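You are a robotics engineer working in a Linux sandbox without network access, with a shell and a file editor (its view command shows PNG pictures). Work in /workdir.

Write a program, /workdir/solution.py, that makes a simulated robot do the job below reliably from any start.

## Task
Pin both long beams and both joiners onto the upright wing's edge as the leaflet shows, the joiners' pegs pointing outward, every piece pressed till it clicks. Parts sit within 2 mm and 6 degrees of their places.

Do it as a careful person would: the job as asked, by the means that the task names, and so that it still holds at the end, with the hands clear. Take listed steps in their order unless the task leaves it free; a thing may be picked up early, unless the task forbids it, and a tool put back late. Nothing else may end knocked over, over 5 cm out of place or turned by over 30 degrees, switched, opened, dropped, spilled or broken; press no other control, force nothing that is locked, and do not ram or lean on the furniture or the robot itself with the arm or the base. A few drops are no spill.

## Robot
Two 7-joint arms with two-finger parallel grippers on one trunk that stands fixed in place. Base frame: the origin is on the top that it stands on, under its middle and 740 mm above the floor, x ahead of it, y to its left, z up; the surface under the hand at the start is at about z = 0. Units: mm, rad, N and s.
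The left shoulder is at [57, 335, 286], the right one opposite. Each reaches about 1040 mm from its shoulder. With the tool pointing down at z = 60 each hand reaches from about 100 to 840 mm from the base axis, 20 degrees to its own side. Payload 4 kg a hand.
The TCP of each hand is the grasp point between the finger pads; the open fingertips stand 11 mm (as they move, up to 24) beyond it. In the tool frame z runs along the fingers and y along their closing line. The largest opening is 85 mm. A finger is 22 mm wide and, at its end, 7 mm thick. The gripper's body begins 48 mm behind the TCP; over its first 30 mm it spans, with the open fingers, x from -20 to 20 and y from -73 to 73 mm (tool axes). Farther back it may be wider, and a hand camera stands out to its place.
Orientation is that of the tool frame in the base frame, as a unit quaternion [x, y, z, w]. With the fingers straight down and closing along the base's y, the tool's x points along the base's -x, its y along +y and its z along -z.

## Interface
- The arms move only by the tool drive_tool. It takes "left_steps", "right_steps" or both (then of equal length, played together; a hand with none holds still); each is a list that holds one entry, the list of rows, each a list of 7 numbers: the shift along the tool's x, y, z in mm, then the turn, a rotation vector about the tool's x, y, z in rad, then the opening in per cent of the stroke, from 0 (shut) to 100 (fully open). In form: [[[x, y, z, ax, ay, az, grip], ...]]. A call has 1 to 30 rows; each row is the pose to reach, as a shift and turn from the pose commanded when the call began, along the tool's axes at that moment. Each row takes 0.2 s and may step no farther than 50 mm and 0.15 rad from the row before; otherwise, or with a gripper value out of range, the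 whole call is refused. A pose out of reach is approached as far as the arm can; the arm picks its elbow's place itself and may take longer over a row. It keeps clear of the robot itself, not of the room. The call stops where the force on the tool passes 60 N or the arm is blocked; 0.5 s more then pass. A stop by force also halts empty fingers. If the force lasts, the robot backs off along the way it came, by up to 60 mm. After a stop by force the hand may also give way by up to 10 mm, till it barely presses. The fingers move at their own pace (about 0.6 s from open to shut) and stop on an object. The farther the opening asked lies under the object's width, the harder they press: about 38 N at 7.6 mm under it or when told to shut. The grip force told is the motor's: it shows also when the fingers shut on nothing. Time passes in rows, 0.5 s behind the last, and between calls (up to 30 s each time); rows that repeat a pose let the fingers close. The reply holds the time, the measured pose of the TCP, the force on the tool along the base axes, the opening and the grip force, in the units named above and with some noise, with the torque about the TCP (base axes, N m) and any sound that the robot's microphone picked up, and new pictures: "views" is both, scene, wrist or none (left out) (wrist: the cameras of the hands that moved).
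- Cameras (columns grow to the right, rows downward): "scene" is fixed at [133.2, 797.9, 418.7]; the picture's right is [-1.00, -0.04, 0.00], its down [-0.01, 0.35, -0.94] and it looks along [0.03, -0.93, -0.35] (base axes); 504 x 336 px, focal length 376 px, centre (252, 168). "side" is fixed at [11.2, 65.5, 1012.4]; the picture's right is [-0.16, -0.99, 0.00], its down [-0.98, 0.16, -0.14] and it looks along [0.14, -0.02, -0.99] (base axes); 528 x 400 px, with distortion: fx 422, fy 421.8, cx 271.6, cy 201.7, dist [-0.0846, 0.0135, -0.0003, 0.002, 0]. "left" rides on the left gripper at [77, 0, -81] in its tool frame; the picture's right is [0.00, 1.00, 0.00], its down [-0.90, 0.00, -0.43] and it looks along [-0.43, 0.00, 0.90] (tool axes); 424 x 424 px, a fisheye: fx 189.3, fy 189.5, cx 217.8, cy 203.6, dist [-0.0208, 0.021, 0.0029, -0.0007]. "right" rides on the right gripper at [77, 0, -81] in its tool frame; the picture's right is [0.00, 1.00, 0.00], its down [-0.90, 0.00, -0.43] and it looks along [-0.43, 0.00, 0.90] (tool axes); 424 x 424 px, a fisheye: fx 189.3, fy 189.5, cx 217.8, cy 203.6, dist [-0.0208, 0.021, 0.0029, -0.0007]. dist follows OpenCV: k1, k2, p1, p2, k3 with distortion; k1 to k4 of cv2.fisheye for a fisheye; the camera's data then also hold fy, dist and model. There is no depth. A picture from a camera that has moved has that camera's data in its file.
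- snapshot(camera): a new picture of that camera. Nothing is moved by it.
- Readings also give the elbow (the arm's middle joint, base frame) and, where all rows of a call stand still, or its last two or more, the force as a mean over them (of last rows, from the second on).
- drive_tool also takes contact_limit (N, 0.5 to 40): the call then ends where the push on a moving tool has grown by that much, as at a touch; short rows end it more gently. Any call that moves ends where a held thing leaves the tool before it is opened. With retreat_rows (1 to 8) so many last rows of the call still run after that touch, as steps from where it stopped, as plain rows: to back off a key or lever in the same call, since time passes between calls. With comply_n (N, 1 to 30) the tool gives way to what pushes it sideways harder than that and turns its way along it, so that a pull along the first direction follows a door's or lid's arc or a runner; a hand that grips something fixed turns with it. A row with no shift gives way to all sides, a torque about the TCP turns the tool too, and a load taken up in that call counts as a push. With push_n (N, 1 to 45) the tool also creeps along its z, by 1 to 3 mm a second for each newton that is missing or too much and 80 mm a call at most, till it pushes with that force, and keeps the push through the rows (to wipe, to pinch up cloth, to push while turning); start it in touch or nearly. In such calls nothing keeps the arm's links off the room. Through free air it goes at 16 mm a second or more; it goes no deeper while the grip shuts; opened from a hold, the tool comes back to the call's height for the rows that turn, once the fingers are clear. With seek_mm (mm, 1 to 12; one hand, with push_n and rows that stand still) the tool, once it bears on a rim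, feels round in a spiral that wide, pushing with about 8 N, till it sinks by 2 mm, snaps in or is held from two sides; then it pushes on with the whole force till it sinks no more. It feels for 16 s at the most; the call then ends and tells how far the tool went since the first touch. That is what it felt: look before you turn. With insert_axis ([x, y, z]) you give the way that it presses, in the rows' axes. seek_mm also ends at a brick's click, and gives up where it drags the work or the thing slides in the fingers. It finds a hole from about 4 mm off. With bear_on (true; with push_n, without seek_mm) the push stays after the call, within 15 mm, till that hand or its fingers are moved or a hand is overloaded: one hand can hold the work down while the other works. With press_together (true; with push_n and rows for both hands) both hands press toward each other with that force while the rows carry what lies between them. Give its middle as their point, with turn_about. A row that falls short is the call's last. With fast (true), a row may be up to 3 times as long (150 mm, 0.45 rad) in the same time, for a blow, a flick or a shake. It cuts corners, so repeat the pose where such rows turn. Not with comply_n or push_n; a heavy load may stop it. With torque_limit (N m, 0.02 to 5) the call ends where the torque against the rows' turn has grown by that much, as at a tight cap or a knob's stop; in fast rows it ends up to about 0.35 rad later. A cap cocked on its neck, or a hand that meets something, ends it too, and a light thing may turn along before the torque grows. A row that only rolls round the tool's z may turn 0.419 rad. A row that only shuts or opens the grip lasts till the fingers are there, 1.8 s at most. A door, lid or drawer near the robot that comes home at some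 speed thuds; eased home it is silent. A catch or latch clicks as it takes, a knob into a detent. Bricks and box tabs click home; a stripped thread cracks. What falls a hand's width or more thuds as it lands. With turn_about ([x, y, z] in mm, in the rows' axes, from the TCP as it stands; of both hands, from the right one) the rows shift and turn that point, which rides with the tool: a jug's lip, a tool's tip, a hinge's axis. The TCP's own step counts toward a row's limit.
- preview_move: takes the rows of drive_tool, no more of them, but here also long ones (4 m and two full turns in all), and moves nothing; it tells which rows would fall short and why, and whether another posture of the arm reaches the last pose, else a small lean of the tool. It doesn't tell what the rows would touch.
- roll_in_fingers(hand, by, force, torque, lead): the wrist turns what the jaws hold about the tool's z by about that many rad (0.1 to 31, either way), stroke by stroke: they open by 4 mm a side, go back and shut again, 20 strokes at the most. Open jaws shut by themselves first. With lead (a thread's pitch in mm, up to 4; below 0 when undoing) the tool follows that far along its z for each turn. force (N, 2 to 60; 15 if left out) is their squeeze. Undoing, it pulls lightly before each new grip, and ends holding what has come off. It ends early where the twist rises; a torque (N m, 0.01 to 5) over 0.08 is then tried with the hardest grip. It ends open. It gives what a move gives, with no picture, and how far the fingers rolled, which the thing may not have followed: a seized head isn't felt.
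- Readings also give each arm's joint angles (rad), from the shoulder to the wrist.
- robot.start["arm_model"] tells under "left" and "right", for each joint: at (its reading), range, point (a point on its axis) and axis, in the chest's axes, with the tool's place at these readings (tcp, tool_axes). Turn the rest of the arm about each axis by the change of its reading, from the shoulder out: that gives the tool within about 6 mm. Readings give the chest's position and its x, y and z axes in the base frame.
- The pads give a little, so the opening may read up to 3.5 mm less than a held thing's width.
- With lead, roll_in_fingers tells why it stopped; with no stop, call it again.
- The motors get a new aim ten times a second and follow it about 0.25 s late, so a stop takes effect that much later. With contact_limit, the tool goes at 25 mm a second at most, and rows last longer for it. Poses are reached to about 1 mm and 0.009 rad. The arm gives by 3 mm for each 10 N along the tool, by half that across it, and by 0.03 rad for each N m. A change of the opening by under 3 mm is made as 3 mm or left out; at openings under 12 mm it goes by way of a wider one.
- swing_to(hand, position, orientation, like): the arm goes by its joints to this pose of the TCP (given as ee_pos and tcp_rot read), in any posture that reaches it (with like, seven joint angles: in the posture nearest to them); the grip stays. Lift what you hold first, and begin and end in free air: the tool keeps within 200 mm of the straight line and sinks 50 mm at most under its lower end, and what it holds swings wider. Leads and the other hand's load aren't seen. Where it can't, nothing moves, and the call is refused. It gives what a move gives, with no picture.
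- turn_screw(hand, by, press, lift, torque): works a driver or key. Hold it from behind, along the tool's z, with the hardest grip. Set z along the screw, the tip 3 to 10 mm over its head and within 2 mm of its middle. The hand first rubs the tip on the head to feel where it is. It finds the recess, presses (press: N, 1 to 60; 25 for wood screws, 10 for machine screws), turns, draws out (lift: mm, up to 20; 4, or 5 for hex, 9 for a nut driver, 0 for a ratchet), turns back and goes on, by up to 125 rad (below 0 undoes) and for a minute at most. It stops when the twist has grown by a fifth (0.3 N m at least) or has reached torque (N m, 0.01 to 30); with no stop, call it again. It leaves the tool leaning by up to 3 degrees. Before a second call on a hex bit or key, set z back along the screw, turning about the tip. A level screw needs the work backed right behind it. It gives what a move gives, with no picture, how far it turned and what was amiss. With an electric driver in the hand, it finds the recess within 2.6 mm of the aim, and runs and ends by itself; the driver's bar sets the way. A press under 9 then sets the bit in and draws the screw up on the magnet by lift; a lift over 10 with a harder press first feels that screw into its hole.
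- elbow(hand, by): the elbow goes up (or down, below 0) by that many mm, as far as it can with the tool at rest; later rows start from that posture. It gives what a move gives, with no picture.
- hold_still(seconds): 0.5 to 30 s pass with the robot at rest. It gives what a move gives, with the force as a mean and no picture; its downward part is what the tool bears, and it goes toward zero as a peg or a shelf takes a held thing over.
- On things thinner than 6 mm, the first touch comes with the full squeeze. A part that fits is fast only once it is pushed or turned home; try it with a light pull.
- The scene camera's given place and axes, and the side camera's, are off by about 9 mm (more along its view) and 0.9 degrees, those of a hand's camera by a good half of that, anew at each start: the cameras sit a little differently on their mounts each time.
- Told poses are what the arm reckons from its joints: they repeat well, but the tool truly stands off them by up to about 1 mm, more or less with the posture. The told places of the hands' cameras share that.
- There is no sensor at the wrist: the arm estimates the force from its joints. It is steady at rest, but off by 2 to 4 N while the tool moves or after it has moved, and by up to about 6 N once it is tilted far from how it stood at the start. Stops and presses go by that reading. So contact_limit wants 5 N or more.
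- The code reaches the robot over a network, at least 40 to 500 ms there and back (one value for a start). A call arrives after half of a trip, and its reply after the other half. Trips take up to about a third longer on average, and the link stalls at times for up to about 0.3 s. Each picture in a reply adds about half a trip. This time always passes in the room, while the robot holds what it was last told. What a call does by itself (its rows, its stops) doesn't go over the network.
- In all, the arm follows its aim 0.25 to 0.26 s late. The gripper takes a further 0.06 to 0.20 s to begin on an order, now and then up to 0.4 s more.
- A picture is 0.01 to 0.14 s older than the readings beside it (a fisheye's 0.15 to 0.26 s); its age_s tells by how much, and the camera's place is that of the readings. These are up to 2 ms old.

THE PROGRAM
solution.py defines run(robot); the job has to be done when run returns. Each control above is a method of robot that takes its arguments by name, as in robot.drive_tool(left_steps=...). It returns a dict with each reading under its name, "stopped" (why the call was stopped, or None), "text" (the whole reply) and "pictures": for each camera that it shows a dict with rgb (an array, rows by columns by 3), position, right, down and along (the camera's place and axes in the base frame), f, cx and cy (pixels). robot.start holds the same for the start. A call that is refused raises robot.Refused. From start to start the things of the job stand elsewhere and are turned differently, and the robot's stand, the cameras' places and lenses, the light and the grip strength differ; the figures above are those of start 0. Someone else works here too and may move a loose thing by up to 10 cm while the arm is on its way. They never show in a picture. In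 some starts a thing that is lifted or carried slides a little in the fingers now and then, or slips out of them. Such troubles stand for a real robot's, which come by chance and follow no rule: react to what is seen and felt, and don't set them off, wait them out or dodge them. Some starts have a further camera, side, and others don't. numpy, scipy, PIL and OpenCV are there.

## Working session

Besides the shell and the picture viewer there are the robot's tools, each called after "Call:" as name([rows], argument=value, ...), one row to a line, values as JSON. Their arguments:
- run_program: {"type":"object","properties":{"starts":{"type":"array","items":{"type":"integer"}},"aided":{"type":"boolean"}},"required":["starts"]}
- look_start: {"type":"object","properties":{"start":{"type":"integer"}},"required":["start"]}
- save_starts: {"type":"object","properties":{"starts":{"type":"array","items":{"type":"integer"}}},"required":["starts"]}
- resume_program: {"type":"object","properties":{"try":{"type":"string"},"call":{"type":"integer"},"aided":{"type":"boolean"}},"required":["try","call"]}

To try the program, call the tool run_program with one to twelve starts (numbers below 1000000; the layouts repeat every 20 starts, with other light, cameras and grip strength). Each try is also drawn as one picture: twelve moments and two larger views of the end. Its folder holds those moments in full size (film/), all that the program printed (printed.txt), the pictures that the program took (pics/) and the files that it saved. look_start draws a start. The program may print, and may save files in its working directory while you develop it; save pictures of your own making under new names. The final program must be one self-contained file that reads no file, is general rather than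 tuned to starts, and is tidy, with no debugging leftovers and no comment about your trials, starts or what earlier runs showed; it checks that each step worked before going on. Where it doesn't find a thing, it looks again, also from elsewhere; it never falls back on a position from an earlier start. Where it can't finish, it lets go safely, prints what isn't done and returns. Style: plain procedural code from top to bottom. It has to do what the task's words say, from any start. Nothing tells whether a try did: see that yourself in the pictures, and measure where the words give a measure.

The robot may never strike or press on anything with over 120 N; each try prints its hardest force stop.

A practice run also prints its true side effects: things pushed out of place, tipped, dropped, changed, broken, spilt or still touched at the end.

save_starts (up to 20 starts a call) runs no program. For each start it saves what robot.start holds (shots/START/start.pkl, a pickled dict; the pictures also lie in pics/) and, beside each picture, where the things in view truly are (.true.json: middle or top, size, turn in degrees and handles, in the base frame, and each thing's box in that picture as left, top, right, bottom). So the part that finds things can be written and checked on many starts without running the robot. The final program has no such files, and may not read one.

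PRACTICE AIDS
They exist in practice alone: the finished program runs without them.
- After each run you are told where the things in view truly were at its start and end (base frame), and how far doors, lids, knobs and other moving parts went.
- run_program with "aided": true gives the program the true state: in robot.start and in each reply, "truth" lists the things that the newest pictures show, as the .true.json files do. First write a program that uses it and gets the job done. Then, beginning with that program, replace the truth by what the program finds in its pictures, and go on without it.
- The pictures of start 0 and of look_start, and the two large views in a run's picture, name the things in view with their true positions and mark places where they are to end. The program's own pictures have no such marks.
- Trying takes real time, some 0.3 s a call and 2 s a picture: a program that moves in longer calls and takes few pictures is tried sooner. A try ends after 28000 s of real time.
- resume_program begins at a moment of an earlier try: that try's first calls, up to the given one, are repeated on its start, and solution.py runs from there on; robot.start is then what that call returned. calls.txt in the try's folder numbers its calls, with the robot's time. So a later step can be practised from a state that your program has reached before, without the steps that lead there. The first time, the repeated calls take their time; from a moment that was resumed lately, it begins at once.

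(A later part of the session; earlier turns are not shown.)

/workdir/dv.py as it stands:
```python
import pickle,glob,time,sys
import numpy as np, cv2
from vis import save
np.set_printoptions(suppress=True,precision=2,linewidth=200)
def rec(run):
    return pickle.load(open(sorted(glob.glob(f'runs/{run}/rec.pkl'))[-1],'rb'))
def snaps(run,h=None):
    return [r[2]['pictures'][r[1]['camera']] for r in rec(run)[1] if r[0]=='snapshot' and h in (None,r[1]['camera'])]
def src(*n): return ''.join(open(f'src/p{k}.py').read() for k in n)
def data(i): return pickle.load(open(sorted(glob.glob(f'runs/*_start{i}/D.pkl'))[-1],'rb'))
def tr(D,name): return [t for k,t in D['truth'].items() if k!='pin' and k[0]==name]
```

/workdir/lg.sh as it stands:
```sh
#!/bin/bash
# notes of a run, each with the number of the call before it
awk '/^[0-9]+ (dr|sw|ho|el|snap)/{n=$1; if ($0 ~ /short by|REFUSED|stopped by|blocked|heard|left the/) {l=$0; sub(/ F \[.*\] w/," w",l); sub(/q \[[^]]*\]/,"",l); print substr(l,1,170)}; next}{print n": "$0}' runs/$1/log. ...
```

```bash
cd /workdir; ./lg.sh 035_start2 | sed -n '/right joiner/,$p' | head -90 | cut -c1-220
```

```text
522: CK ===== the right joiner 522
528: edge [ 0. -0.1 0. ] [199.9 -56.2 110. ] -89.6 0.67 0.66 0.66
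531: fits [0.87,0.86,0.87]
531: rough [ 191.2 -341.1 20. ] -90 0.87
537: fits [0.89,0.86,0.77,0.91,0.89,0.82]
537: fits [0.92]
537: joiner [ 190.4 -341.7 20. ] -90 0.92 False [(J[190,-346,16],-90,0)]
537: grip risk 0.00 side 0 pitch 0 open 23 [ 197.9 -345.9 37.8]
544: width 16.1
547 drL 1043 18 [357.7,104.3,191.7] w 16.1 left hand out of reach,approached as far as the arm can: row 18 (row 18: joint 4 at its end (1 is at the shoulder); short 
548 drL 1044 18 [361.5,110.9,193.1] w 16.1 left hand out of reach,approached as far as the arm can: row 2 (row 2: joint 4 at its end (1 is at the shoulder); short by
549 drL 1045 18 [365.9,117.8,194.7] w 16.1 left hand out of reach,approached as far as the arm can: row 2 (row 2: joint 4 at its end (1 is at the shoulder); short by
549: reseat -0.61 [-0.7 0.4 -1.5 2.5 1.9 0.4 2. ] [0.8 1. 0. 2.4 1.8 1. 2.8] True
563: laid [450. 315. 1.]
563: TROUBLE the joiner does not come to lie right
570: edge [ 0.4 -0.1 0. ] [200.3 -56.3 110. ] -89.6 0.65 0.64 0.64
573: fits [0.83,0.84,0.83,0.93,0.91,0.91]
573: rough [ 190.6 -272.6 20. ] -90 0.93
579: fits [0.89,0.85,0.75,0.92,0.9,0.83]
579: fits [0.93]
579: joiner [ 190.5 -271.7 20. ] -90 0.93 False [(J[190,-276,16],-90,0)]
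579: grip risk 0.00 side 0 pitch 0 open 23 [ 198. -275.9 37.8]
586: width 16.1
588 drL 1145 20 [346.4,107,190.1] w 16.1 left hand out of reach,approached as far as the arm can: row 13 (row 13: joint 4 at its end (1 is at the shoulder); short 
589 drL 1147 8 [349,110.8,190.7] w 16.1 left hand out of reach,approached as far as the arm can: row 1 (row 1: joint 4 at its end (1 is at the shoulder); short by 
590 drL 1148 8 [351.8,113.8,192] w 16.1 left hand out of reach,approached as far as the arm can: row 1 (row 1: joint 4 at its end (1 is at the shoulder); short by 
590: reseat -0.29 [-0.7 0.4 -1.5 2.5 1.8 0.4 -2. ] [0.8 1. 0. 2.5 1.8 1. 2.8] True
601: laid [450. 315. 1.]
601: TROUBLE the joiner does not come to lie right
608: edge [0.1 0.1 0. ] [200.4 -56.2 110. ] -89.6 0.65 0.64 0.64
611: fits [0.53,0.51,0.5,0.63,0.61,0.6]
611: rough [ 227. -359. 20.] -90 0.63
617: fits [0.51,0.47,0.48,0.56,0.54,0.53]
617: fits [0.57]
617: joiner [ 226.8 -351.8 20. ] -90.2 0.57 False []
620: fits [0.55,0.54,0.53,0.68,0.66,0.65]
620: rough [ 227.3 -357.9 20. ] -90 0.68
626: fits [0.48,0.44,0.44,0.54,0.52,0.52]
626: fits [0.55]
626: joiner [ 226.7 -351.8 20. ] -88.2 0.55 False []
629: fits [0.53,0.5,0.5,0.63,0.61,0.6]
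629: rough [ 226.9 -262.1 20. ] -270 0.63
635: fits [0.41,0.38,0.39,0.49,0.45,0.48]
635: fits [0.48]
635: joiner [ 227.2 -258.1 20. ] -272 0.48 False []
638: fits [0.58,0.52,0.51,0.65,0.64,0.63]
638: rough [ 227.3 -264.4 20. ] -270 0.65
644: fits [0.43,0.4,0.42,0.53,0.48,0.51]
644: fits [0.52]
644: joiner [ 226.9 -261.5 20. ] -269.8 0.52 False []
648: fits [0.49,0.48,0.47,0.6,0.58,0.58]
648: rough [ 228.7 -262.6 20. ] -260 0.6
655: fits [0.45,0.45,0.44,0.53,0.51,0.53]
655: fits [0.55]
655: joiner [ 227.5 -281.5 20. ] -270 0.55 False []
658: fits [0.55,0.48,0.46,0.6,0.55,0.55]
658: rough [ 199.5 -268.6 20. ] -110 0.6
664: fits [0.36,0.38,0.38,0.42,0.44,0.44]
664: fits [0.44]
664: joiner [ 193.7 -276.2 12.5] -94.6 0.44 False []
669: fits [0.42,0.41,0.41,0.49,0.49,0.49]
669: rough [190.5 53.7 20. ] -180 0.49
672: fits [0.39,0.39,0.38,0.48,0.48,0.48]
672: rough [206.2 52.9 20. ] -10 0.48
675: fits [0.38,0.37,0.38,0.5,0.49,0.48]
675: rough [182.4 44.4 20. ] -270 0.5
678: fits [0.73,0.65,0.65,0.82,0.83,0.78]
678: rough [457.1 299.4 12.5] -250 0.83
687: fits [0.66,0.7,0.73,0.82,0.91,0.93]
687: fits [0.94]
687: joiner [460.1 302.3 8. ] -259 0.94 False [(J[459,306,3],99,90)]
687: grip risk 0.00 side -169 pitch 0 open 23 [452. 305. 25.8]
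693: width 22.8
698: fits [0.73,0.72,0.72,0.87,0.87,0.89]
698: rough [441. 313.6 8. ] -50 0.89
704: fits [0.63,0.67,0.7,0.77,0.89,0.92]
704: fits [0.92]
704: joiner [441.3 312.7 8. ] -46.8 0.92 False [(J[444,309,3],-46,90)]
704: grip risk 0.00 side 43 pitch 0 open 23 [449.7 314.8 25.8]
710: width 22.8
714: fits [0.16,0.16,0.15,0.23,0.18,0.18]
714: rough [182.4 288.6 20. ] -90 0.23
721: fits [0.58,0.56,0.55,0.67,0.66,0.66]
721: rough [ 227.4 -260.2 20. ] 90 0.67
728: fits [0.46,0.42,0.42,0.56,0.56,0.55]
728: fits [0.57]
728: joiner [ 227.2 -266.4 20. ] 88.4 0.57 False []
732: fits [0.57,0.55,0.53,0.66,0.64,0.64]
732: rough [ 226.5 -359.7 20. ] -90 0.66
738: fits [0.45,0.41,0.38,0.56,0.54,0.52]
```

View /workdir/runs/035_start2/film.png

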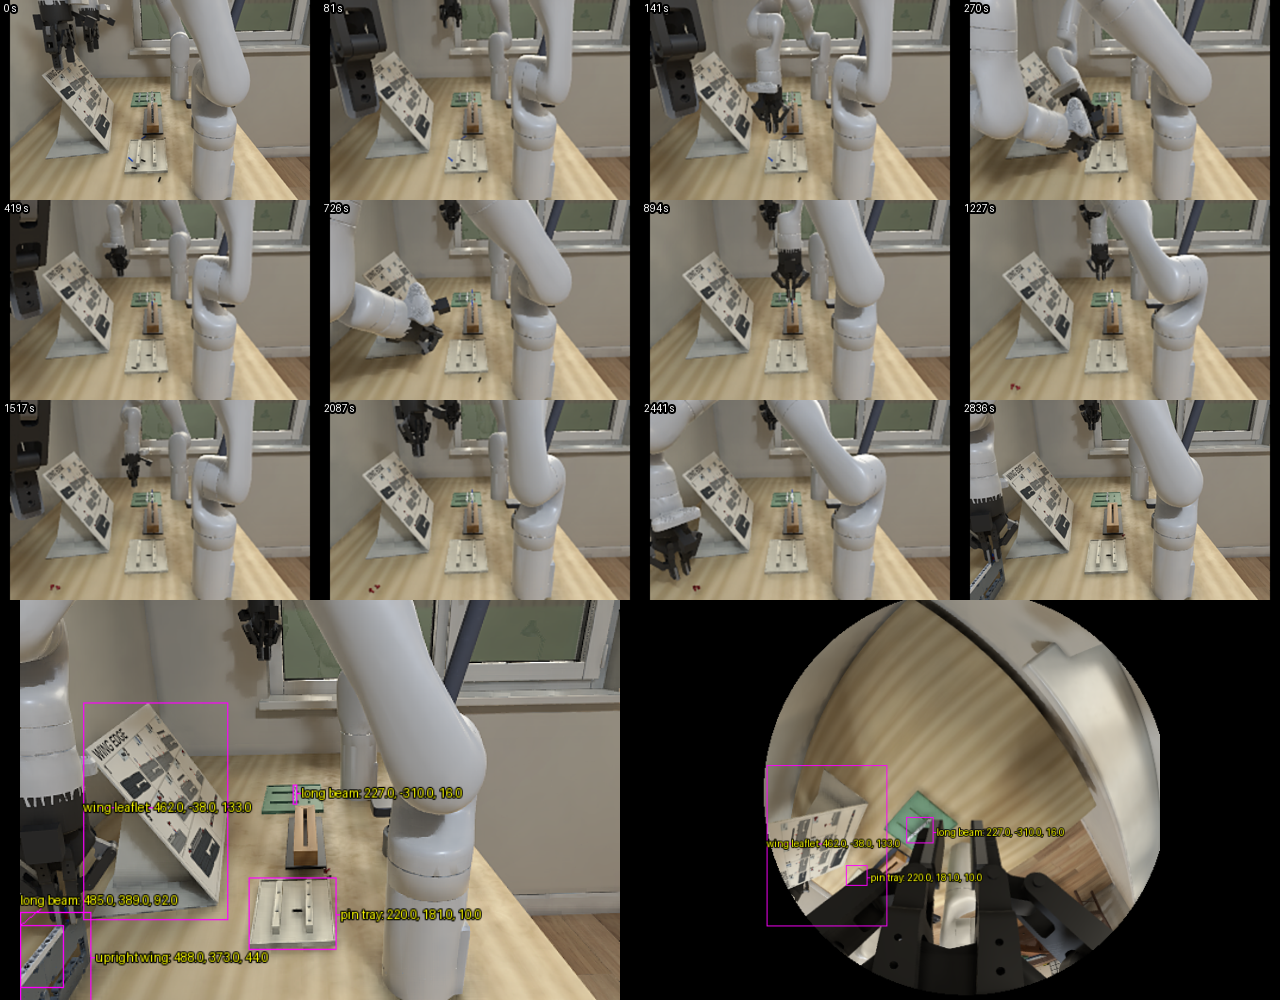

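```bash
cd /workdir && ./lg.sh 035_start2 | sed -n '/right joiner/,$p' | grep -v 'fits\|rough' | sed -n '40,140p' | cut -c1-200
```

```text
767: reseat -0.04 [-0.5 0.3 -0.8 2.5 0.5 0.5 2.2] [ 1.4 -0.1 0. 2.5 0. 0.7 -1.7] False
776: reseat -0.06 [ 1. -0.1 -0.4 2.5 -0. 0.7 -1.6] [ 0.1 0.2 0. 2.5 -0. 0.4 2.2] False
785: joiner [ 227.1 -266.9 20. ] -270.4 0.59 False []
794: joiner [ 226.9 -261.5 20. ] 86.4 0.57 False []
805: joiner [183.4 41. 20. ] -254 0.48 False []
825: joiner [440.5 312. 8. ] -45 0.93 False [(J[444,309,3],-46,90)]
825: TROUBLE no joiner is to be found
827 drR 1649 8 [362.5,303.5,201.1] w 16.8 right hand out of reach,approached as far as the arm can: row 3 (row 3: joint 4 at its end (1 is at the shoulder); short by
828 drR 1650 6 [362.4,301.6,211.2] w 16.8 q right hand out of reach,approached as far as the arm can: row 1 (row 1: joint 4 at its end (1 is at the shoulder); short 
829 drR 1652 6 [361.4,300.6,217.7] w 16.8 q right hand out of reach,approached as far as the arm can: row 1 (row 1: joint 4 at its end (1 is at the shoulder); short 
838: edge [-0.1 -0.1 0. ] [200.3 -56.3 110. ] -89.6 0.66 0.65 0.65
848: joiner [ 227.1 -258. 20. ] 85.6 0.5 False []
858: joiner [ 226.9 -343.9 20. ] -89.8 0.53 False []
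867: joiner [ 227.1 -261.9 20. ] -266.4 0.49 False []
876: joiner [ 227.2 -261.9 20. ] -266.4 0.51 False []
887: joiner [ 227.5 -261.7 20. ] -268.6 0.55 False []
896: joiner [ 193.7 -277. 12.5] -92.4 0.44 False []
911: joiner [181.6 40.7 20. ] -268 0.47 False []
925: joiner [216.9 48.8 20. ] -9.4 0.5 False []
942: joiner [459.4 304.5 8. ] -259 0.93 False [(J[459,309,3],99,90)]
942: grip risk 0.00 side -169 pitch 0 open 23 [451.3 307.2 25.8]
952: width 16.1
953 drL 1917 9 [463.1,324.4,63.6] w 16.1 the left wrist leant on something,up to 124 N|hardest press of base,trunk or arm so far: 100 N|stops so far: 1|stopped in r
960: laid [450. 315. 1.]
960: TROUBLE the joiner does not come to lie right
969: edge [0. 0. 0.] [200.3 -56.3 110. ] -89.6 0.63 0.62 0.62
979: joiner [ 227.1 -261.9 20. ] -268.6 0.56 False []
989: joiner [ 226.8 -343.6 20. ] -89.4 0.55 False []
998: joiner [ 227.1 -261.8 20. ] 90.2 0.5 False []
1007: joiner [ 227.2 -261.6 20. ] -269.8 0.52 False []
1018: joiner [ 227.2 -261.7 20. ] -269.8 0.53 False []
1024: reseat -9 [ 1.4 1.2 0.4 0.6 -0.3 1.4 -2.8] [ 1.3 1.2 0. 0.6 -0. 1.4 2.8] False
1026 drL 2064 8 [213.3,-351.2,211.1] w 15.7 left hand out of reach,approached as far as the arm can: row 3 (row 3: joint 4 at its end (1 is at the shoulder); short b
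1027 drL 2066 6 [212.8,-349.9,220.5] w 15.7 q left hand out of reach,approached as far as the arm can: row 1 (row 1: joint 4 at its end (1 is at the shoulder); short
1028 drL 2067 5 [212.5,-348.9,227.2] w 15.7 q left hand out of reach,approached as far as the arm can: row 1 (row 1: joint 4 at its end (1 is at the shoulder); short
1034: joiner [ 195. -277.2 12.5] -270.2 0.44 False []
1056: joiner [183. 40.6 20. ] -256.8 0.51 False []
1066: joiner [444.1 308.7 8. ] -32.4 0.93 False [(J[448,306,3],-31,90)]
1066: grip risk 0.00 side 58 pitch 0 open 23 [451.7 312.8 25.8]
1073: width 16.1
1073: reseat -0.2 [ 0.6 0.7 0.7 2. -0.7 0.7 -0.3] [0.8 1. 0. 2.5 1.8 1.1 2.8] True
1084: laid [450. 315. 1.]
1084: TROUBLE the joiner does not come to lie right
1091: edge [ 0.1 -0.1 0. ] [200.4 -56.4 110. ] -89.6 0.66 0.65 0.65
1101: joiner [ 229.1 -267.1 8. ] -258.8 0.59 False []
1111: joiner [ 227. -344.2 20. ] -90.2 0.55 False []
1120: joiner [ 228.7 -266.8 8. ] 98.6 0.56 False []
1129: joiner [ 227.2 -261.8 20. ] -273.6 0.52 False []
1140: joiner [ 227.3 -261.8 20. ] -269.4 0.55 False []
1146: reseat -9 [ 1.4 1.2 0. 0.6 -0. 1.3 -2.9] [ 1.3 1.2 0. 0.6 -0. 1.4 2.8] False
1148 drL 2336 8 [212.6,-351.4,210] w 16.1 left hand out of reach,approached as far as the arm can: row 3 (row 3: joint 4 at its end (1 is at the shoulder); short b
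1149 drL 2338 6 [212.3,-350.1,219.4] w 16.1 q left hand out of reach,approached as far as the arm can: row 1 (row 1: joint 4 at its end (1 is at the shoulder); short
1150 drL 2340 6 [212,-348.8,225.2] w 16.1 q left hand out of reach,approached as far as the arm can: row 1 (row 1: joint 4 at its end (1 is at the shoulder); short
1156: joiner [ 195.9 -279.8 20. ] -270 0.44 False []
1177: joiner [447.3 306.8 20. ] 96.4 0.69 False []
1177: grip risk 0.00 side -174 pitch 0 open 23 [439.4 310.1 37.8]
1185: width 22.8
1196: joiner [448.6 307.4 8. ] -208 0.65 False [(J[450,314,4],123,169),(J[444,309,4],-43,169)]
1196: grip risk 0.00 side -118 pitch 0 open 23 [441.3 302.7 25.8]
1204: width 16.1
1205 drL 2471 9 [464.2,329.3,63.6] w 0 the left wrist leant on something,up to 71 N|hardest press of base,trunk or arm so far: 100 N|stops so far: 2|stopped in ro
1212: laid [450. 315. 1.]
1212: TROUBLE the joiner does not come to lie right
1218: edge [0. 0. 0.] [200.4 -56.4 110. ] -89.6 0.65 0.64 0.64
1227: joiner [ 227.6 -288.7 20. ] -89 0.54 False []
1236: joiner [ 227.1 -344.8 20. ] -91.2 0.55 False []
1245: joiner [ 227.2 -257.8 20. ] 85 0.52 False []
1254: joiner [ 227. -274.6 20. ] -270 0.54 False []
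1266: joiner [ 189.5 -169.1 20. ] -178 0.51 False []
1272: reseat -9 [ 1.5 1.3 0.8 0.6 -0.8 1.4 -2.7] [ 1.3 1.2 0. 0.6 -0. 1.4 2.8] False
1274 drL 2607 8 [213.5,-352,211.5] w 16.1 left hand out of reach,approached as far as the arm can: row 3 (row 3: joint 4 at its end (1 is at the shoulder); short b
1275 drL 2608 6 [213.2,-350.6,220.1] w 16.1 q left hand out of reach,approached as far as the arm can: row 1 (row 1: joint 4 at its end (1 is at the shoulder); short
1276 drL 2610 5 [212.9,-349.2,227.1] w 16.1 q left hand out of reach,approached as far as the arm can: row 1 (row 1: joint 4 at its end (1 is at the shoulder); short
1282: joiner [ 196. -277.3 12.5] -263.8 0.45 False []
1300: joiner [164.8 66.4 8. ] -129 0.89 True [(J[162,64,4],-130,11)]
1312: joiner [164.4 66.7 8. ] -127.8 0.9 True [(J[162,64,4],-130,11)]
1322: joiner [446.9 310.9 8. ] -235.6 0.9 True [(J[444,314,4],121,169)]
1322: grip risk 0.00 side 124 pitch 0 open 16 [446.9 310.9 25.8]
1329: width 7.7
1336: down (0,0) [ 0.7 -0.8 8.7] [-1.8 0.7 2. ] 7.7
1336: pushed 8.7 [ 0.7 -0.8 8.7] [-1.8 0.7 2. ] 7.7
1340: down (0.9,0) [-0.3 -0.6 8.9] [-3.3 0.9 2.2] 7.7
1340: pushed 8.9 [-0.3 -0.6 8.9] [-3.3 0.9 2.2] 7.7
1344: down (-0.9,0) [-0.3 0.6 9.4] [-1.5 0.2 1.6] 7.7
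1344: pushed 9.4 [-0.3 0.6 9.4] [-1.5 0.2 1.6] 7.7
1348: down (0,0.8) [-1.2 0.2 10.2] [-3.3 1.4 1.9] 7.7
1348: pushed 10.2 [-1.2 0.2 10.2] [-3.3 1.4 1.9] 7.7
1352: down (0,-0.8) [1.1 0.2 8.4] [-3. -1.6 1.6] 7.7
1376: pushed -10.8 [ 1.6 -0.2 -0.5] [-4.9 2.2 20.6] 7.7
1377: TROUBLE a part does not click
1380: TROUBLE the left arm keeps meeting something
1383: TROUBLE the left arm keeps meeting something
1386: TROUBLE the left arm keeps meeting something
1386: ## Stopped,since the left arm keeps meeting something. Not done: the right joiner,the left short pin in the lower beam,the right short pin in the lower beam,the upper beam,the left joiner.
1389: ## The hands are not clear,since the left arm keeps meeting something.
```

```bash
cd /workdir && for s in 9 11; do echo == $s; ./lg.sh 035_start$s | sed -n '/right joiner/,$p' | grep -v 'rough\|out of reach' | head -40 | cut -c1-160; done
```

```text
== 9
495: CK ===== the right joiner 495
501: edge [-0.6 -0.6 0. ] [248.8 -54.7 110. ] -89.6 0.56 0.55 0.55
504: fits [0.82,0.82,0.8]
512: fits [0.9,0.84,0.75,0.92,0.89,0.82]
512: fits [0.92]
512: joiner [ 239.5 -270.3 20. ] -91.6 0.92 False [(J[240,-276,16],-90,0)]
512: grip risk 0.00 side -2 pitch 0 open 23 [ 246.9 -274.7 37.8]
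519: width 16
519: reseat -0.24 [ 1.1 1. -0.4 1. 0.4 1.1 -1.4] [1. 0.9 0. 2.4 1.5 1. 3. ] True
532: laid [435. 255. 1.]
532: TROUBLE the joiner does not come to lie right
539: edge [0.4 0. 0. ] [249.2 -54.7 110. ] -89.6 0.57 0.56 0.56
542: fits [0.84,0.84,0.82,0.93,0.92,0.91]
548: fits [0.91,0.86,0.77,0.91,0.87,0.8]
548: fits [0.92]
548: joiner [ 239.7 -340.8 20. ] -91 0.92 False [(J[240,-346,16],-90,0)]
548: grip risk 0.00 side -1 pitch 0 open 23 [ 247.2 -345.2 37.8]
555: width 16
563: laid [ 120. -120. 1.]
563: TROUBLE the joiner does not come to lie right
570: edge [-0.1 -0.3 0. ] [249.1 -55. 110. ] -89.6 0.56 0.55 0.55
573: fits [0.56,0.54,0.53,0.65,0.64,0.64]
579: fits [0.46,0.47,0.5,0.55,0.59,0.57]
579: fits [0.59]
579: joiner [ 276.8 -288.3 12.5] -90 0.59 False []
582: fits [0.56,0.55,0.53,0.67,0.65,0.64]
588: fits [0.46,0.47,0.53,0.58,0.65,0.66]
588: fits [0.66]
588: joiner [ 276.7 -351.4 8. ] -96.4 0.66 False []
591: fits [0.58,0.54,0.53,0.65,0.64,0.63]
597: fits [0.48,0.47,0.5,0.56,0.61,0.62]
597: fits [0.63]
597: joiner [ 276.1 -334.8 8. ] -90 0.63 False []
597: grip risk 0.00 side 0 pitch 0 open 23 [ 283.6 -339. 25.8]
601: grip risk 0.00 side -180 pitch 0 open 23 [ 268.6 -339. 25.8]
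609: width 22.9
612: fits [0.57,0.55,0.55,0.67,0.65,0.63]
618: fits [0.57,0.51,0.51,0.68,0.63,0.63]
618: fits [0.68]
618: joiner [ 258.7 -341.1 20. ] -150.2 0.68 False []
== 11
558: CK ===== the right joiner 558
564: edge [ 0. -0.6 0. ] [ 199.7 -106.3 110. ] -90.2 0.61 0.61 0.62
567: fits [0.85,0.85,0.85]
573: fits [0.89,0.85,0.76,0.91,0.87,0.79]
573: fits [0.91]
573: joiner [ 189.6 -392.1 20. ] -91 0.91 False [(J[190,-396,16],-90,0)]
576: fits [0.86,0.85,0.84]
582: fits [0.9,0.86,0.77,0.91,0.88,0.81]
582: fits [0.92]
582: joiner [ 189.6 -322. 20. ] -91 0.92 False [(J[190,-326,16],-90,0)]
582: grip risk 0.00 side -1 pitch 0 open 23 [ 197.1 -326.3 37.8]
589: width 16
598: laid [315. 0. 1.]
598: TROUBLE the joiner does not come to lie right
606: edge [-0.2 0. 0. ] [ 199.5 -106.3 110. ] -90.2 0.62 0.62 0.62
609: fits [0.86,0.86,0.85,0.91,0.91,0.91]
615: fits [0.89,0.84,0.76,0.92,0.89,0.81]
615: fits [0.93]
615: joiner [ 189.7 -391.9 20. ] -90 0.93 False [(J[190,-396,16],-90,0)]
618: fits [0.85,0.85,0.83,0.91,0.9,0.89]
624: fits [0.9,0.86,0.78,0.9,0.86,0.79]
624: fits [0.91]
624: joiner [ 189.6 -392.1 20. ] -89.8 0.91 False [(J[190,-396,16],-90,0)]
627: fits [0.82,0.83,0.82,0.9,0.89,0.91]
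633: fits [0.89,0.85,0.76,0.92,0.89,0.82]
633: fits [0.92]
633: joiner [ 189.8 -392.1 20. ] -91.8 0.92 False [(J[190,-396,16],-90,0)]
636: fits [0.53,0.53,0.51,0.65,0.64,0.62]
642: fits [0.49,0.45,0.45,0.6,0.57,0.56]
642: fits [0.59]
642: joiner [ 267.2 -311.5 20. ] 90.2 0.59 False []
646: fits [0.44,0.44,0.44,0.54,0.54,0.54]
654: fits [0.47,0.46,0.45,0.57,0.56,0.55]
654: fits [0.56]
654: joiner [ 189.3 -219.2 20. ] -178.6 0.56 False []
657: fits [0.47,0.46,0.44,0.56,0.54,0.51]
667: fits [0.41,0.41,0.41,0.49,0.48,0.48]
667: fits [0.48]
667: joiner [ 219.1 -210.8 20. ] -88.2 0.48 False []
672: fits [0.48,0.47,0.47,0.55,0.54,0.54]
```

```bash
cd /workdir && cat tmp/z.py; sed -n '/^952 /,/^956 /p' runs/035_start2/log.txt | cut -c1-420; grep -n "^94[3-9] \|^95[01] " runs/035_start2/log.txt | cut -c1-200; sed -n '/^1203 /,/^1207 /p' runs/035_start2/log.txt | cut -c1-420; sed -n '/^1352 /,/^1381 /p' runs/035_start2/log.txt | cut -c1-140
```

```text
import sys; sys.path.insert(0,'.')
from dv import *
# zoomed top views: run x y z half n1 n2 ...
exec(src(0,1,2,3,4))
run=sys.argv[1]; x,y,z,h=map(float,sys.argv[2:6]); r=rec(run)[1]; ims=[]
for n in map(int,sys.argv[6:]):
    while r[n-1][0]!='snapshot': n-=1
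    v=view_of(r[n-1][2]['pictures'][r[n-1][1]['camera']],np.zeros(6))
    a=np.linspace(h,-h,400); P=np.stack(np.broadcast_arrays(x+a[:,None],y+a[None],z),-1)
    im=resample(v,P); cv2.putText(im,str(n),(5,20),0,0.7,(255,0,0),2); ims.append(im)
save('tmp/a.png',ims,3)
952 drL 1914 5 [451.6, 307.0, 56.3] F [-3.4, 1.8, -0.7] w 16.1 q   
width 16.1
953 drL 1917 9 [463.1, 324.4, 63.6] F [-1.2, 3.3, 1.4] w 16.1 q [-0.5, 1.3, -0.8, 1.1, 0.3, 1.7, 2.5]  the left wrist leant on something, up to 124 N|hardest press of base, trunk or arm so far: 100 N|stops so far: 1|stopped in row 9 (left hand): the arm was blocked (hand on something outside); the commanded pose is now the measured one
954 drL 1919 5 [463.9, 330.8, 61.8] F [-0.6, 2.5, 1.0] w 16.1 q   the left wrist leant on something, up to 13 N|hardest press of base, trunk or arm so far: 100 N|stops so far: 1
955 hoR 1920 0 [308.5, -582.2, 354.6] F [-0.9, 0.5, 1.3] w 16.8 q [-0.7, 0.1, 0.1, 1.6, -0.0, 1.4, 0.0]  hardest press of base, trunk or arm so far: 100 N|stops so far: 1
956 drL 1922 4 [463.7, 330.4, 41.5] F [-1.4, 3.9, 3.3] w 16.1 q  {'contact_limit': 6} hardest press of base, trunk or arm so far: 100 N|stops so far: 1
1224:943 drL 1895 6 [400.1, 236.8, 259.9] F [-3.1, 2.2, 0.0] w 16.1 q   
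1225:944 drL 1899 18 [429.7, 277.8, 259.9] F [-2.7, -1.4, 0.2] w 22.8 q [-0.4, 0.3, -0.7, 1.8, 0.2, 1.2, 0.9]  
1226:945 drL 1903 14 [451.3, 307.8, 260.3] F [-3.8, 0.2, 0.6] w 22.8 q [-0.7, 0.5, -1.1, 1.7, 0.4, 1.2, 2.5]  
1227:946 drL 1905 7 [450.3, 307.0, 53.1] F [-2.7, 1.3, 1.7] w 22.8 q [-0.5, 0.8, -0.8, 2.0, 0.8, 0.7, 2.1]  
1228:947 drL 1906 2 [450.3, 307.4, 41.2] F [-2.2, 0.5, 1.9] w 22.8 q   
1229:948 hoR 1908 0 [308.4, -582.3, 354.6] F [-0.6, 0.1, 2.1] w 16.8 q [-0.7, 0.1, 0.1, 1.6, -0.0, 1.4, 0.0]  
1230:949 drL 1910 6 [451.2, 307.3, 25.2] F [-2.1, 1.2, 0.9] w 22.8 q  {'contact_limit': 6} 
1231:950 hoR 1911 0 [308.4, -582.3, 354.6] F [-0.6, 0.1, 2.1] w 16.8 q [-0.7, 0.1, 0.1, 1.6, -0.0, 1.4, 0.0]  
1232:951 drL 1913 4 [451.3, 307.3, 25.4] F [-2.1, 1.2, 1.4] w 16.1 q   
1203 drL 2466 4 [441.5, 302.5, 25.6] F [-1.9, 0.5, 1.8] w 16.1 q   hardest press of base, trunk or arm so far: 100 N|stops so far: 1
1204 drL 2468 5 [442.0, 303.1, 55.9] F [-2.2, 0.6, -1.4] w 16.1 q   hardest press of base, trunk or arm so far: 100 N|stops so far: 1
width 16.1
1205 drL 2471 9 [464.2, 329.3, 63.6] F [-0.8, 3.7, 1.4] w 0.0 q [-0.5, 1.2, -0.4, 1.1, -0.1, 1.7, 2.6]  the left wrist leant on something, up to 71 N|hardest press of base, trunk or arm so far: 100 N|stops so far: 2|stopped in row 9 (left hand): the arm was blocked (hand on something outside); the commanded pose is now the measured one
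1206 drL 2473 7 [452.8, 335.2, 62.2] F [-1.2, 2.4, 1.6] w 0.0 q [-0.8, 1.1, -0.4, 1.6, -0.5, 1.2, 2.5]  the left wrist leant on something, up to 6 N|hardest press of base, trunk or arm so far: 100 N|stops so far: 2
1207 hoR 2474 0 [308.5, -582.3, 354.5] F [-1.1, 0.1, 1.2] w 16.8 q [-0.7, 0.1, 0.1, 1.6, -0.0, 1.4, 0.0]  hardest press of base, trunk or arm so far: 100 N|stops so far: 2
1352 drL 2784 14 [201.9, -124.2, 136.2] F [-3.0, -1.6, 1.6] w 7.7 q [1.4, 0.6, 0.2, 1.7, -0.2, 0.9, 0.4] {'contact_limit': 6} hardest press 
down (0, -0.8) [1.1 0.2 8.4] [-3.  -1.6  1.6] 7.7
1353 drL 2785 2 [201.8, -124.2, 135.7] F [-3.4, -3.0, 2.1] w 7.7 q   hardest press of base, trunk or arm so far: 100 N|stops so far: 2
1354 drL 2786 2 [202.1, -124.4, 135.3] F [-3.5, -1.5, 2.9] w 7.7 q   hardest press of base, trunk or arm so far: 100 N|stops so far: 2
1355 drL 2787 2 [202.1, -124.3, 135.1] F [-3.5, -2.6, 3.6] w 7.7 q   hardest press of base, trunk or arm so far: 100 N|stops so far: 2
1356 drL 2788 2 [201.9, -124.4, 134.7] F [-3.8, -1.7, 5.1] w 7.7 q   hardest press of base, trunk or arm so far: 100 N|stops so far: 2
1357 drL 2790 2 [201.9, -124.3, 134.2] F [-3.8, -2.0, 4.7] w 7.7 q   hardest press of base, trunk or arm so far: 100 N|stops so far: 2
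1358 drL 2791 2 [202.0, -124.5, 133.8] F [-3.9, -2.1, 5.1] w 7.7 q   hardest press of base, trunk or arm so far: 100 N|stops so far: 2
1359 drL 2792 2 [202.1, -124.6, 133.0] F [-3.8, -2.1, 5.6] w 7.7 q   hardest press of base, trunk or arm so far: 100 N|stops so far: 2
1360 drL 2793 2 [202.0, -124.5, 132.2] F [-3.9, -2.3, 4.6] w 7.7 q   hardest press of base, trunk or arm so far: 100 N|stops so far: 2
1361 drL 2794 2 [201.9, -124.3, 131.5] F [-4.1, -1.1, 5.0] w 7.7 q   hardest press of base, trunk or arm so far: 100 N|stops so far: 2
1362 drL 2796 2 [202.1, -124.4, 129.9] F [-3.4, -1.0, 5.8] w 7.7 q   hardest press of base, trunk or arm so far: 100 N|stops so far: 2
1363 drL 2797 2 [202.0, -124.3, 129.5] F [-3.3, -0.7, 5.0] w 7.7 q   hardest press of base, trunk or arm so far: 100 N|stops so far: 2
1364 drL 2798 2 [201.9, -124.4, 128.7] F [-3.4, -0.8, 5.4] w 7.7 q   hardest press of base, trunk or arm so far: 100 N|stops so far: 2
1365 drL 2799 2 [202.0, -124.2, 127.7] F [-3.5, -0.8, 6.5] w 7.7 q   hardest press of base, trunk or arm so far: 100 N|stops so far: 2
1366 drL 2800 2 [202.0, -124.2, 127.7] F [-3.4, -0.8, 6.5] w 7.7 q   hardest press of base, trunk or arm so far: 100 N|stops so far: 2
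1367 drL 2802 2 [202.0, -124.2, 127.6] F [-3.6, -0.4, 7.8] w 7.7 q   hardest press of base, trunk or arm so far: 100 N|stops so far: 2
1368 drL 2803 2 [202.1, -124.2, 127.6] F [-3.7, 0.2, 9.8] w 7.7 q   hardest press of base, trunk or arm so far: 100 N|stops so far: 2
1369 drL 2804 2 [202.1, -124.3, 127.6] F [-3.9, 0.8, 11.8] w 7.7 q   hardest press of base, trunk or arm so far: 100 N|stops so far: 2
1370 drL 2805 2 [202.2, -124.2, 127.6] F [-4.0, -0.1, 13.3] w 7.7 q   hardest press of base, trunk or arm so far: 100 N|stops so far: 2
1371 drL 2806 2 [202.2, -124.2, 127.6] F [-4.0, -0.2, 13.3] w 7.7 q   hardest press of base, trunk or arm so far: 100 N|stops so far: 2
1372 drL 2808 2 [202.2, -124.4, 127.5] F [-4.3, 2.0, 15.5] w 7.7 q   hardest press of base, trunk or arm so far: 100 N|stops so far: 2
1373 drL 2809 2 [202.2, -124.4, 127.5] F [-4.6, 1.1, 17.1] w 7.7 q   hardest press of base, trunk or arm so far: 100 N|stops so far: 2
1374 drL 2810 2 [202.3, -124.4, 127.4] F [-4.7, 1.6, 18.9] w 7.7 q   hardest press of base, trunk or arm so far: 100 N|stops so far: 2
1375 drL 2811 2 [202.4, -124.5, 127.4] F [-5.1, 2.4, 20.8] w 7.7 q   hardest press of base, trunk or arm so far: 100 N|stops so far: 2
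1376 drL 2813 2 [202.4, -124.6, 127.3] F [-4.9, 2.2, 20.6] w 7.7 q   hardest press of base, trunk or arm so far: 100 N|stops so far: 2
pushed -10.8 [ 1.6 -0.2 -0.5] [-4.9  2.2 20.6] 7.7
1377 drL 2815 7 [201.8, -124.5, 147.7] F [-1.9, 2.4, -0.2] w 7.7 q [1.4, 0.6, 0.2, 1.7, -0.1, 0.9, 0.4]  hardest press of base, trunk or arm
TROUBLE a part does not click
1378 drL 2816 2 [202.0, -123.8, 190.2] F [-2.3, 1.7, -0.7] w 7.7 q   hardest press of base, trunk or arm so far: 100 N|stops so far: 2
1379 drL 2820 16 [450.4, 315.2, 190.8] F [-2.7, 0.4, 0.2] w 7.7 q [0.4, 0.3, 0.5, 1.9, -0.2, 1.0, 1.7]  hardest press of base, trunk or arm 
1380 drL 2822 5 [468.2, 313.4, 111.3] F [-4.2, 0.6, 6.4] w 7.7 q   hardest press of base, trunk or arm so far: 100 N|stops so far: 3, the ha
TROUBLE the left arm keeps meeting something
1381 drL 2824 3 [482.6, 311.6, 111.4] F [-4.1, 0.5, 6.2] w 7.7 q   hardest press of base, trunk or arm so far: 100 N|stops so far: 4, the ha
```

```bash
cd /workdir && ./lg.sh 035_start18 | grep -v 'collar\|out of reach' | head -90 | cut -c1-170; python tmp/gs.py 035
```

```text
38: wing [ 199.81980963 -106.50060922 102. ] -90 0.72633
67: CK ===== the left long pin 67
70: tray (array([229.2735956 ,155.93534588,19. ]),(-96.8)) 0.8224572
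79: pin long [189.9 209.1 7.7] [0.82 0.57 0.05] 0.98 [([190,210,8],-57,93)]
79: grip risk 0.61 side 173 pitch 0 open 26 [190.9 209. 29.7]
84: touch True [ 0.2 0.3 -1.9]
87: width 6
94: laid [360. 210. 1.]
103: pin long [356.7 210.1 2. ] [-0.98 0.11 -0.14] 0.98 [([357,210,3],-100,93)]
103: grip risk 0.00 side -6 pitch 0 open 12 [346.8 211.3 24.7]
103: reseat -0.18 [ 0.6 1.1 -0.7 1. 0.7 1.2 1.8] [ 1. 0.9 0. 1.7 -2.1 0.4 -0.6] False
113: reseat -0.08 [ 0.9 0.9 -0.1 1.7 1. -0.3 2.7] [ 0.9 1. 0. 1.6 -1.5 0.6 -0.9] False
123: grip risk 0.00 side 174 pitch 0 open 12 [366.7 209. 24.7]
123: reseat -0.01 [ 0.6 1. -0.5 1.6 -1.1 0.3 -1.1] [1.1 1. 0. 1.1 0. 1. 2. ] False
135: touch True [ 0.5 -0. -1.3]
138: width 6
138: reseat -0.06 [ 1. 1. -0.1 1.1 0.1 1. 1.9] [ 0.8 0.9 0. 1.9 -1.6 0.9 2. ] True
149: meet [-0.2 -0.3 -1.8]
151: both 5.3 6
157: held l long pin [ 1. -0.5 27.7] -122 53
160: held l long pin [ 1.7 -0.3 27.9] -122 53
160: in hand [1.5 1.1] 0.87 [15.9 -1.6] 0 0.97 4.8
165 drL 337 18 [227.9,-13.1,154.9] w 0 heard: thud|stopped in row 16 (left hand): the held thing left the tool; the commanded pose is now the measured one
165: TROUBLE a part has slipped from the fingers
172: tray (array([229.0735956 ,160.63534588,19. ]),(-97.6)) 0.87701136
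181: pin long [177.2 100.9 8. ] [-0.69 0.72 -0.09] 0.97 [([177,102,8],53,93)]
181: grip risk 0.00 side 82 pitch -20 open 0 [172.9 91.6 33.5]
183: sweep 0.62 [172.9 91.6 33.5] [1.3 9.9 0. ]
186: touch True [ 0.3 1.1 -2.1]
192: tray (array([229.5735956 ,159.93534588,19. ]),(-97.39999999999999)) 0.8723484
201: pin long [183.2 113.9 7.9] [-0.54 0.84 -0.07] 0.98 [([182,115,8],33,93)]
201: grip risk 0.00 side 98 pitch -20 open 0 [178.7 101.8 32. ]
203: sweep 1.25 [178.7 101.8 32. ] [-1.3 9.9 0. ]
206: touch True [-0.1 0.2 -1.3]
212: tray (array([229.3735956 ,159.73534588,19. ]),(-97.6)) 0.9046199
221: pin long [184.2 120.4 8.3] [-0.51 0.86 -0.09] 0.97 [([183,121,8],31,93)]
221: grip risk 0.81 side -8 pitch 0 open 28 [183.4 121.5 29.7]
226: touch True [-0.4 0.9 4.4]
227: width 28.1
230: tray (array([229.1735956 ,159.73534588,19. ]),(-97.39999999999999)) 0.9071181
239: pin long [183.8 120.5 7.8] [-0.5 0.86 -0.07] 0.98 [([183,121,8],31,93)]
239: grip risk 2.24 side -7 pitch 0 open 28 [182. 121.7 29.7]
244: touch True [-0.5 0.2 4.3]
245: width 28.8
248: tray (array([229.1735956 ,160.23534588,19. ]),(-97.39999999999999)) 0.90732116
257: pin long [184.1 120.5 8.6] [-0.51 0.86 -0.08] 0.98 [([183,121,8],31,93)]
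257: grip risk 0.00 side 83 pitch 0 open 0 [178.3 99.7 29.7]
259: sweep 2.51 [178.3 99.7 29.7] [1.3 9.9 0. ]
262: touch True [-0.2 -0.2 -1.5]
268: tray (array([228.9735956 ,160.03534588,19. ]),(-97.39999999999999)) 0.8797581
277: pin long [187.6 124.6 7.7] [-0.46 0.89 -0.05] 0.95 [([187,126,8],28,93)]
277: grip risk 1.55 side -7 pitch 0 open 29 [183.6 125.1 29.7]
282: touch True [-0.2 1. 4.1]
283: width 28.8
286: tray (array([229.2735956 ,160.03534588,19. ]),(-97.39999999999999)) 0.906271
295: pin long [187.1 125.1 8.8] [-0.44 0.89 -0.07] 0.96 [([187,126,8],28,93)]
295: grip risk 2.02 side 173 pitch 0 open 29 [183.1 125.6 29.7]
301: touch True [ 0.3 -0.2 -1.9]
304: width 6.5
305 drR 570 7 [360.4,149.7,63.7] w 0 stopped in row 7 (right hand): the held thing left the tool; the commanded pose is now the measured one
305: TROUBLE a part has slipped from the fingers
308: tray (array([229.0735956 ,164.53534588,19. ]),(-97.89999999999999)) 0.8785074
317: pin long [402.6 174.2 -61.1] [0.96 0.17 0.21] 0.74 []
326: pin long [337.2 92.8 2.3] [-0.99 0.11 -0.11] 0.97 [([337,94,3],72,93)]
326: grip risk 0.00 side -6 pitch 0 open 12 [327.3 93.9 24.7]
326: reseat -0.2 [ 1.1 0.7 -0.1 1.8 0.1 0.7 -0.7] [1.2 0.8 0. 2. 2.1 0.6 0.3] False
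337: reseat -0.03 [1.2 0.8 0. 2.1 2.3 0.6 0.2] [ 1. 1.2 0. 1. -0. 1.7 -0. ] False
347: grip risk 0.00 side 174 pitch 0 open 12 [347.1 91.7 24.7]
352: touch True [ 0.6 0.6 -1.4]
355: width 6.5
355: reseat -0.15 [ 0.6 0.9 -0.7 1.6 0.6 0.9 1.6] [ 0.8 0.9 0. 1.9 -1.6 0.9 2. ] True
365: meet [-0.4 -0.3 0.9]
367: both 4.8 6
373: held l long pin [-0.9 0.3 24.5] 132 52
376: held l long pin [-0.9 0.3 24.8] 132 52
376: in hand [1.5 0.8] 0.88 [12.7 0.6] 0 0.96 4.8
385: held l long pin [-1.2 0.1 24.6] -179 0
390: held l long pin [-1.4 0.3 25.3] -164 0
390: edge [0.3 0.4 0. ] [ 200.1 -106.1 102. ] -90 0.75 0.75 0.75
396: down (0,0) [ 0.7 -0.4 5.8] [0.6 0.6 2.5] 4.8
405 drL 749 2 [200.9,-39.6,131] w 4.8 q heard: snap
405: pushed -1.4 [ 0.8 -0.9 0. ] [0.7 1.7 6.3] 4.8
408: CK ===== the right long pin 408
415: tray (array([229.5735956 ,164.83534588,19. ]),(-97.89999999999999)) 0.87205696
434: pin long [226.4 -4.3 5. ] [-0.64 0.77 0. ] 0 []
461: pin long [224.6 -5.3 5. ] [-0.17 0.98 0. ] 0 []
478: TROUBLE no long pin is to be found
481: tray (array([229.3735956 ,164.83534588,19. ]),(-97.89999999999999)) 0.8742943
498: pin long [227.2 -9.9 5. ] [-0.34 0.94 0. ] 0 []
525: pin long [224.2 -5.3 5. ] [-0.17 0.98 0. ] 0 []
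035_start10
   76 l (-36,-76,2.6) 176° z-0.2 risk 0.19 side 86 p-20 o30 z2 t-1.8 => 23.4
   190 l (-10,-42,6.9) 180° z0.1 risk 0.12 side 90 p0 o31 z5 t-1.8 => 24.1
   plain: 8
035_start11
   79 l (-60,64,4.8) 176° z0.0 risk 0.28 side 90 p0 o31 z0 t-1.4 => 23.9
   310 s (-1,44,7.4) 73° z0.1 risk 0.16 side 90 p0 o16 z5 t-0.8 => 6.5
   408 s (-59,51,6.9) 140° z0.0 risk 0.00 side 120 p0 o0 z9 sweep 1.68 10mm t-1.7
   428 s (-57,48,8.1) 141° z-0.1 risk 0.47 side 90 p0 o22 z5 t-0.7 => 6.1
   plain: 5
035_start18
   79 l (-48,-45,7.7) 132° z0.1 risk 0.61 side 90 p0 o26 z5 t-1.9 => 6.0
      tray moved [-0.  5.] -1
   181 l (66,-44,8.0) 51° z-0.1 risk 0.00 side 180 p-20 o0 z9 sweep 0.62 10mm t-2.1
   201 l (52,-40,7.9) 40° z-0.1 risk 0.00 side 15 p-20 o0 z7 sweep 1.25 10mm t-1.3
   221 l (45,-40,8.3) 38° z-0.1 risk 0.81 side 90 p0 o28 z5 t4.4 => 28.1
   239 l (45,-40,7.8) 38° z-0.1 risk 2.24 side 90 p0 o28 z5 t4.3 => 28.8
   257 l (45,-40,8.6) 38° z-0.1 risk 0.00 side 0 p0 o0 z5 sweep 2.51 10mm t-1.5
   277 l (40,-36,7.7) 35° z-0.1 risk 1.55 side 90 p0 o29 z5 t4.1 => 28.8
   295 l (40,-37,8.8) 34° z-0.1 risk 2.02 side 90 p0 o29 z5 t-1.9 => 6.5
      tray moved [-0.  4.] 0
   317 l (-33,171,-61.1) 108° z0.2
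   plain: 2
035_start2
   79 l (-27,48,8.0) 35° z0.1 risk 0.80 side 90 p0 o29 z5 t-1.1 => 6.3
   194 l (105,14,1.6) 138° z-0.1 risk 0.14 side 149 p0 o15 z0 t-0.5 => 5.9
   312 s (-68,34,7.7) 81° z-0.0 risk 0.96 side 81 p0 o8 z5 t-0.6 => 5.9
   plain: 4
035_start7
   79 l (-50,45,7.6) 166° z0.1 risk 0.18 side 90 p0 o31 z5 t-1.4 => 23.9
   186 l (-3,40,7.7) 118° z0.1 risk 0.00 side 180 p0 o0 z5 sweep 0.60 10mm t-0.9
   206 l (-11,37,8.3) 145° z0.0 risk 0.96 side 90 p0 o29 z5 t-1.3 => 6.5
   311 s (-46,10,7.5) 45° z0.2 risk 0.50 side 90 p0 o21 z5 t-0.6 => 5.9
   385 s (-87,-68,1.9) 119° z0.0 risk 0.74 side 39 p40 o20 z1
   394 s (-86,-68,3.0) 117° z0.2 risk 6.04 side 47 p40 o20 z1
   477 s (-87,-68,2.1) 119° z0.0 risk 0.74 side 39 p40 o20 z1
   486 s (-86,-68,2.9) 117° z0.3 risk 6.04 side 47 p40 o20 z1
   498 s (-88,70,2.4) 53° z0.2 risk 0.19 side 142 p-20 o23 z2 t-0.6 => 16.1
   680 s (-87,-68,1.5) 119° z0.0 risk 0.74 side 39 p40 o20 z1
   689 s (-86,-68,2.7) 118° z0.2 risk 6.04 side 48 p40 o20 z1
   773 s (-87,-68,0.9) 119° z0.0 risk 0.74 side 39 p40 o20 z1
   782 s (-87,-68,2.6) 117° z0.3 risk 6.04 side 47 p40 o20 z1
   863 s (-87,-68,1.3) 119° z0.0 risk 0.74 side 39 p40 o20 z1
   872 s (-87,-68,1.9) 118° z0.2 risk 6.04 side 47 p40 o20 z1
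   888 s (121,-44,1.9) 87° z-0.2 risk 0.00 side 90 p-0 o0 z14 sweep 2.57 10mm t-4.8
   914 s (121,-31,8.4) 87° z-0.2
   929 s (121,-33,6.0) 90° z-0.1
   1080 s (349,-28,6.7) 90° z0.0
   1100 s (348,-27,7.9) 89° z0.1
   1179 s (-87,-68,2.2) 120° z0.0 risk 0.69 side 39 p40 o23 z1 t-0.6 => 16.1
   plain: 9
035_start9
   165 l (-94,-67,3.7) 135° z-0.0 risk 0.11 side 45 p0 o30 z0 t-0.7 => 23.6
   274 s (-39,-48,7.6) 49° z0.2 risk 0.63 side 90 p0 o21 z5 t-0.4 => 6.5
   372 s (-61,3,8.0) 132° z0.2 risk 0.16 side 122 p0 o14 z5 t-0.3 => 5.9
   plain: 4
```

```bash
cd /workdir && sed -n '/^408 /,/^434 /p' runs/035_start18/log.txt | grep -v ' ho[LR]' | cut -c1-150; cat tmp/v.py; python tmp/v.py 035_start18 428 431 434 455 458 461
```

```text
408 drL 754 5 [200.8, -39.1, 160.5] F [0.8, -0.1, -2.1] w 12.7 q   
CK ===== the right long pin 408
409 drL 755 2 [200.7, -39.0, 160.3] F [0.8, -0.1, -2.0] w 12.7 q   
410 drL 757 7 [200.2, -38.7, 360.4] F [0.7, -0.2, -1.0] w 12.7 q [0.4, 0.4, -1.1, 1.4, 0.3, 1.5, 0.0]  
411 swL 761 0 [307.2, 583.7, 354.2] F [1.8, -0.8, 0.4] w 12.7 q [-0.8, 0.1, -0.0, 1.6, 0.0, 1.4, -0.0]  
412 swR 766 0 [357.7, -77.3, 317.5] F [0.4, -1.0, 1.0] w 13.9 q [0.7, 0.2, -0.1, 1.6, 0.0, 1.3, -1.5]  
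413 drR 770 17 [206.6, 96.1, 155.4] F [0.8, -1.7, 0.5] w 10.8 q [0.9, 0.6, -0.5, 1.7, 0.3, 0.9, -0.3]  
415 snap right
tray (array([229.5735956 , 164.83534588,  19.        ]), np.float64(-97.89999999999999)) 0.87205696
416 drR 775 4 [265.3, 50.1, 154.9] F [0.6, -1.5, 1.7] w 10.8 q   
418 snap right
419 drR 778 4 [161.3, 44.2, 155.1] F [0.7, -1.8, 1.6] w 10.8 q   
421 snap right
422 drR 782 2 [161.4, 43.5, 190.9] F [-0.7, -0.4, 0.1] w 10.8 q   
423 drR 784 7 [260.8, -105.6, 190.1] F [0.4, 0.8, 1.2] w 10.8 q [0.4, 0.2, -0.6, 2.1, 0.1, 0.9, 0.6]  
424 drR 785 5 [260.9, -105.9, 61.0] F [0.7, -1.8, -0.1] w 10.8 q   
426 snap right
427 drR 789 3 [261.3, -105.5, 110.1] F [-1.0, -1.2, -0.8] w 10.8 q   
428 drR 791 7 [257.6, -38.4, 110.1] F [1.0, -0.8, 1.1] w 10.8 q [0.5, 0.5, -0.7, 2.1, 0.5, 0.7, 0.9]  
429 drR 792 3 [257.8, -38.8, 61.3] F [0.3, 0.8, 0.3] w 10.8 q   
431 snap right
432 drR 796 5 [314.9, -63.2, 61.8] F [0.2, -0.8, 0.3] w 10.8 q   
434 snap right
import sys; sys.path.insert(0,'.')
from dv import *
run=sys.argv[1]; ns=[int(a) for a in sys.argv[2:]]
r=rec(run)[1]
ims=[]
for n in ns:
    while r[n-1][0]!='snapshot': n-=1
    im=r[n-1][2]['pictures'][r[n-1][1]['camera']]['rgb']
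    im=cv2.resize(im,None,fx=1.5,fy=1.5,interpolation=cv2.INTER_CUBIC); cv2.putText(im,str(n),(5,20),0,0.7,(255,255,0),2); ims.append(im)
while len(ims)%2 and len(ims)>1: ims.append(ims[0]*0)
im=np.vstack([np.hstack(ims[i:i+2]) for i in range(0,len(ims),2)])
cv2.imwrite('tmp/a.png',im[...,::-1])
```

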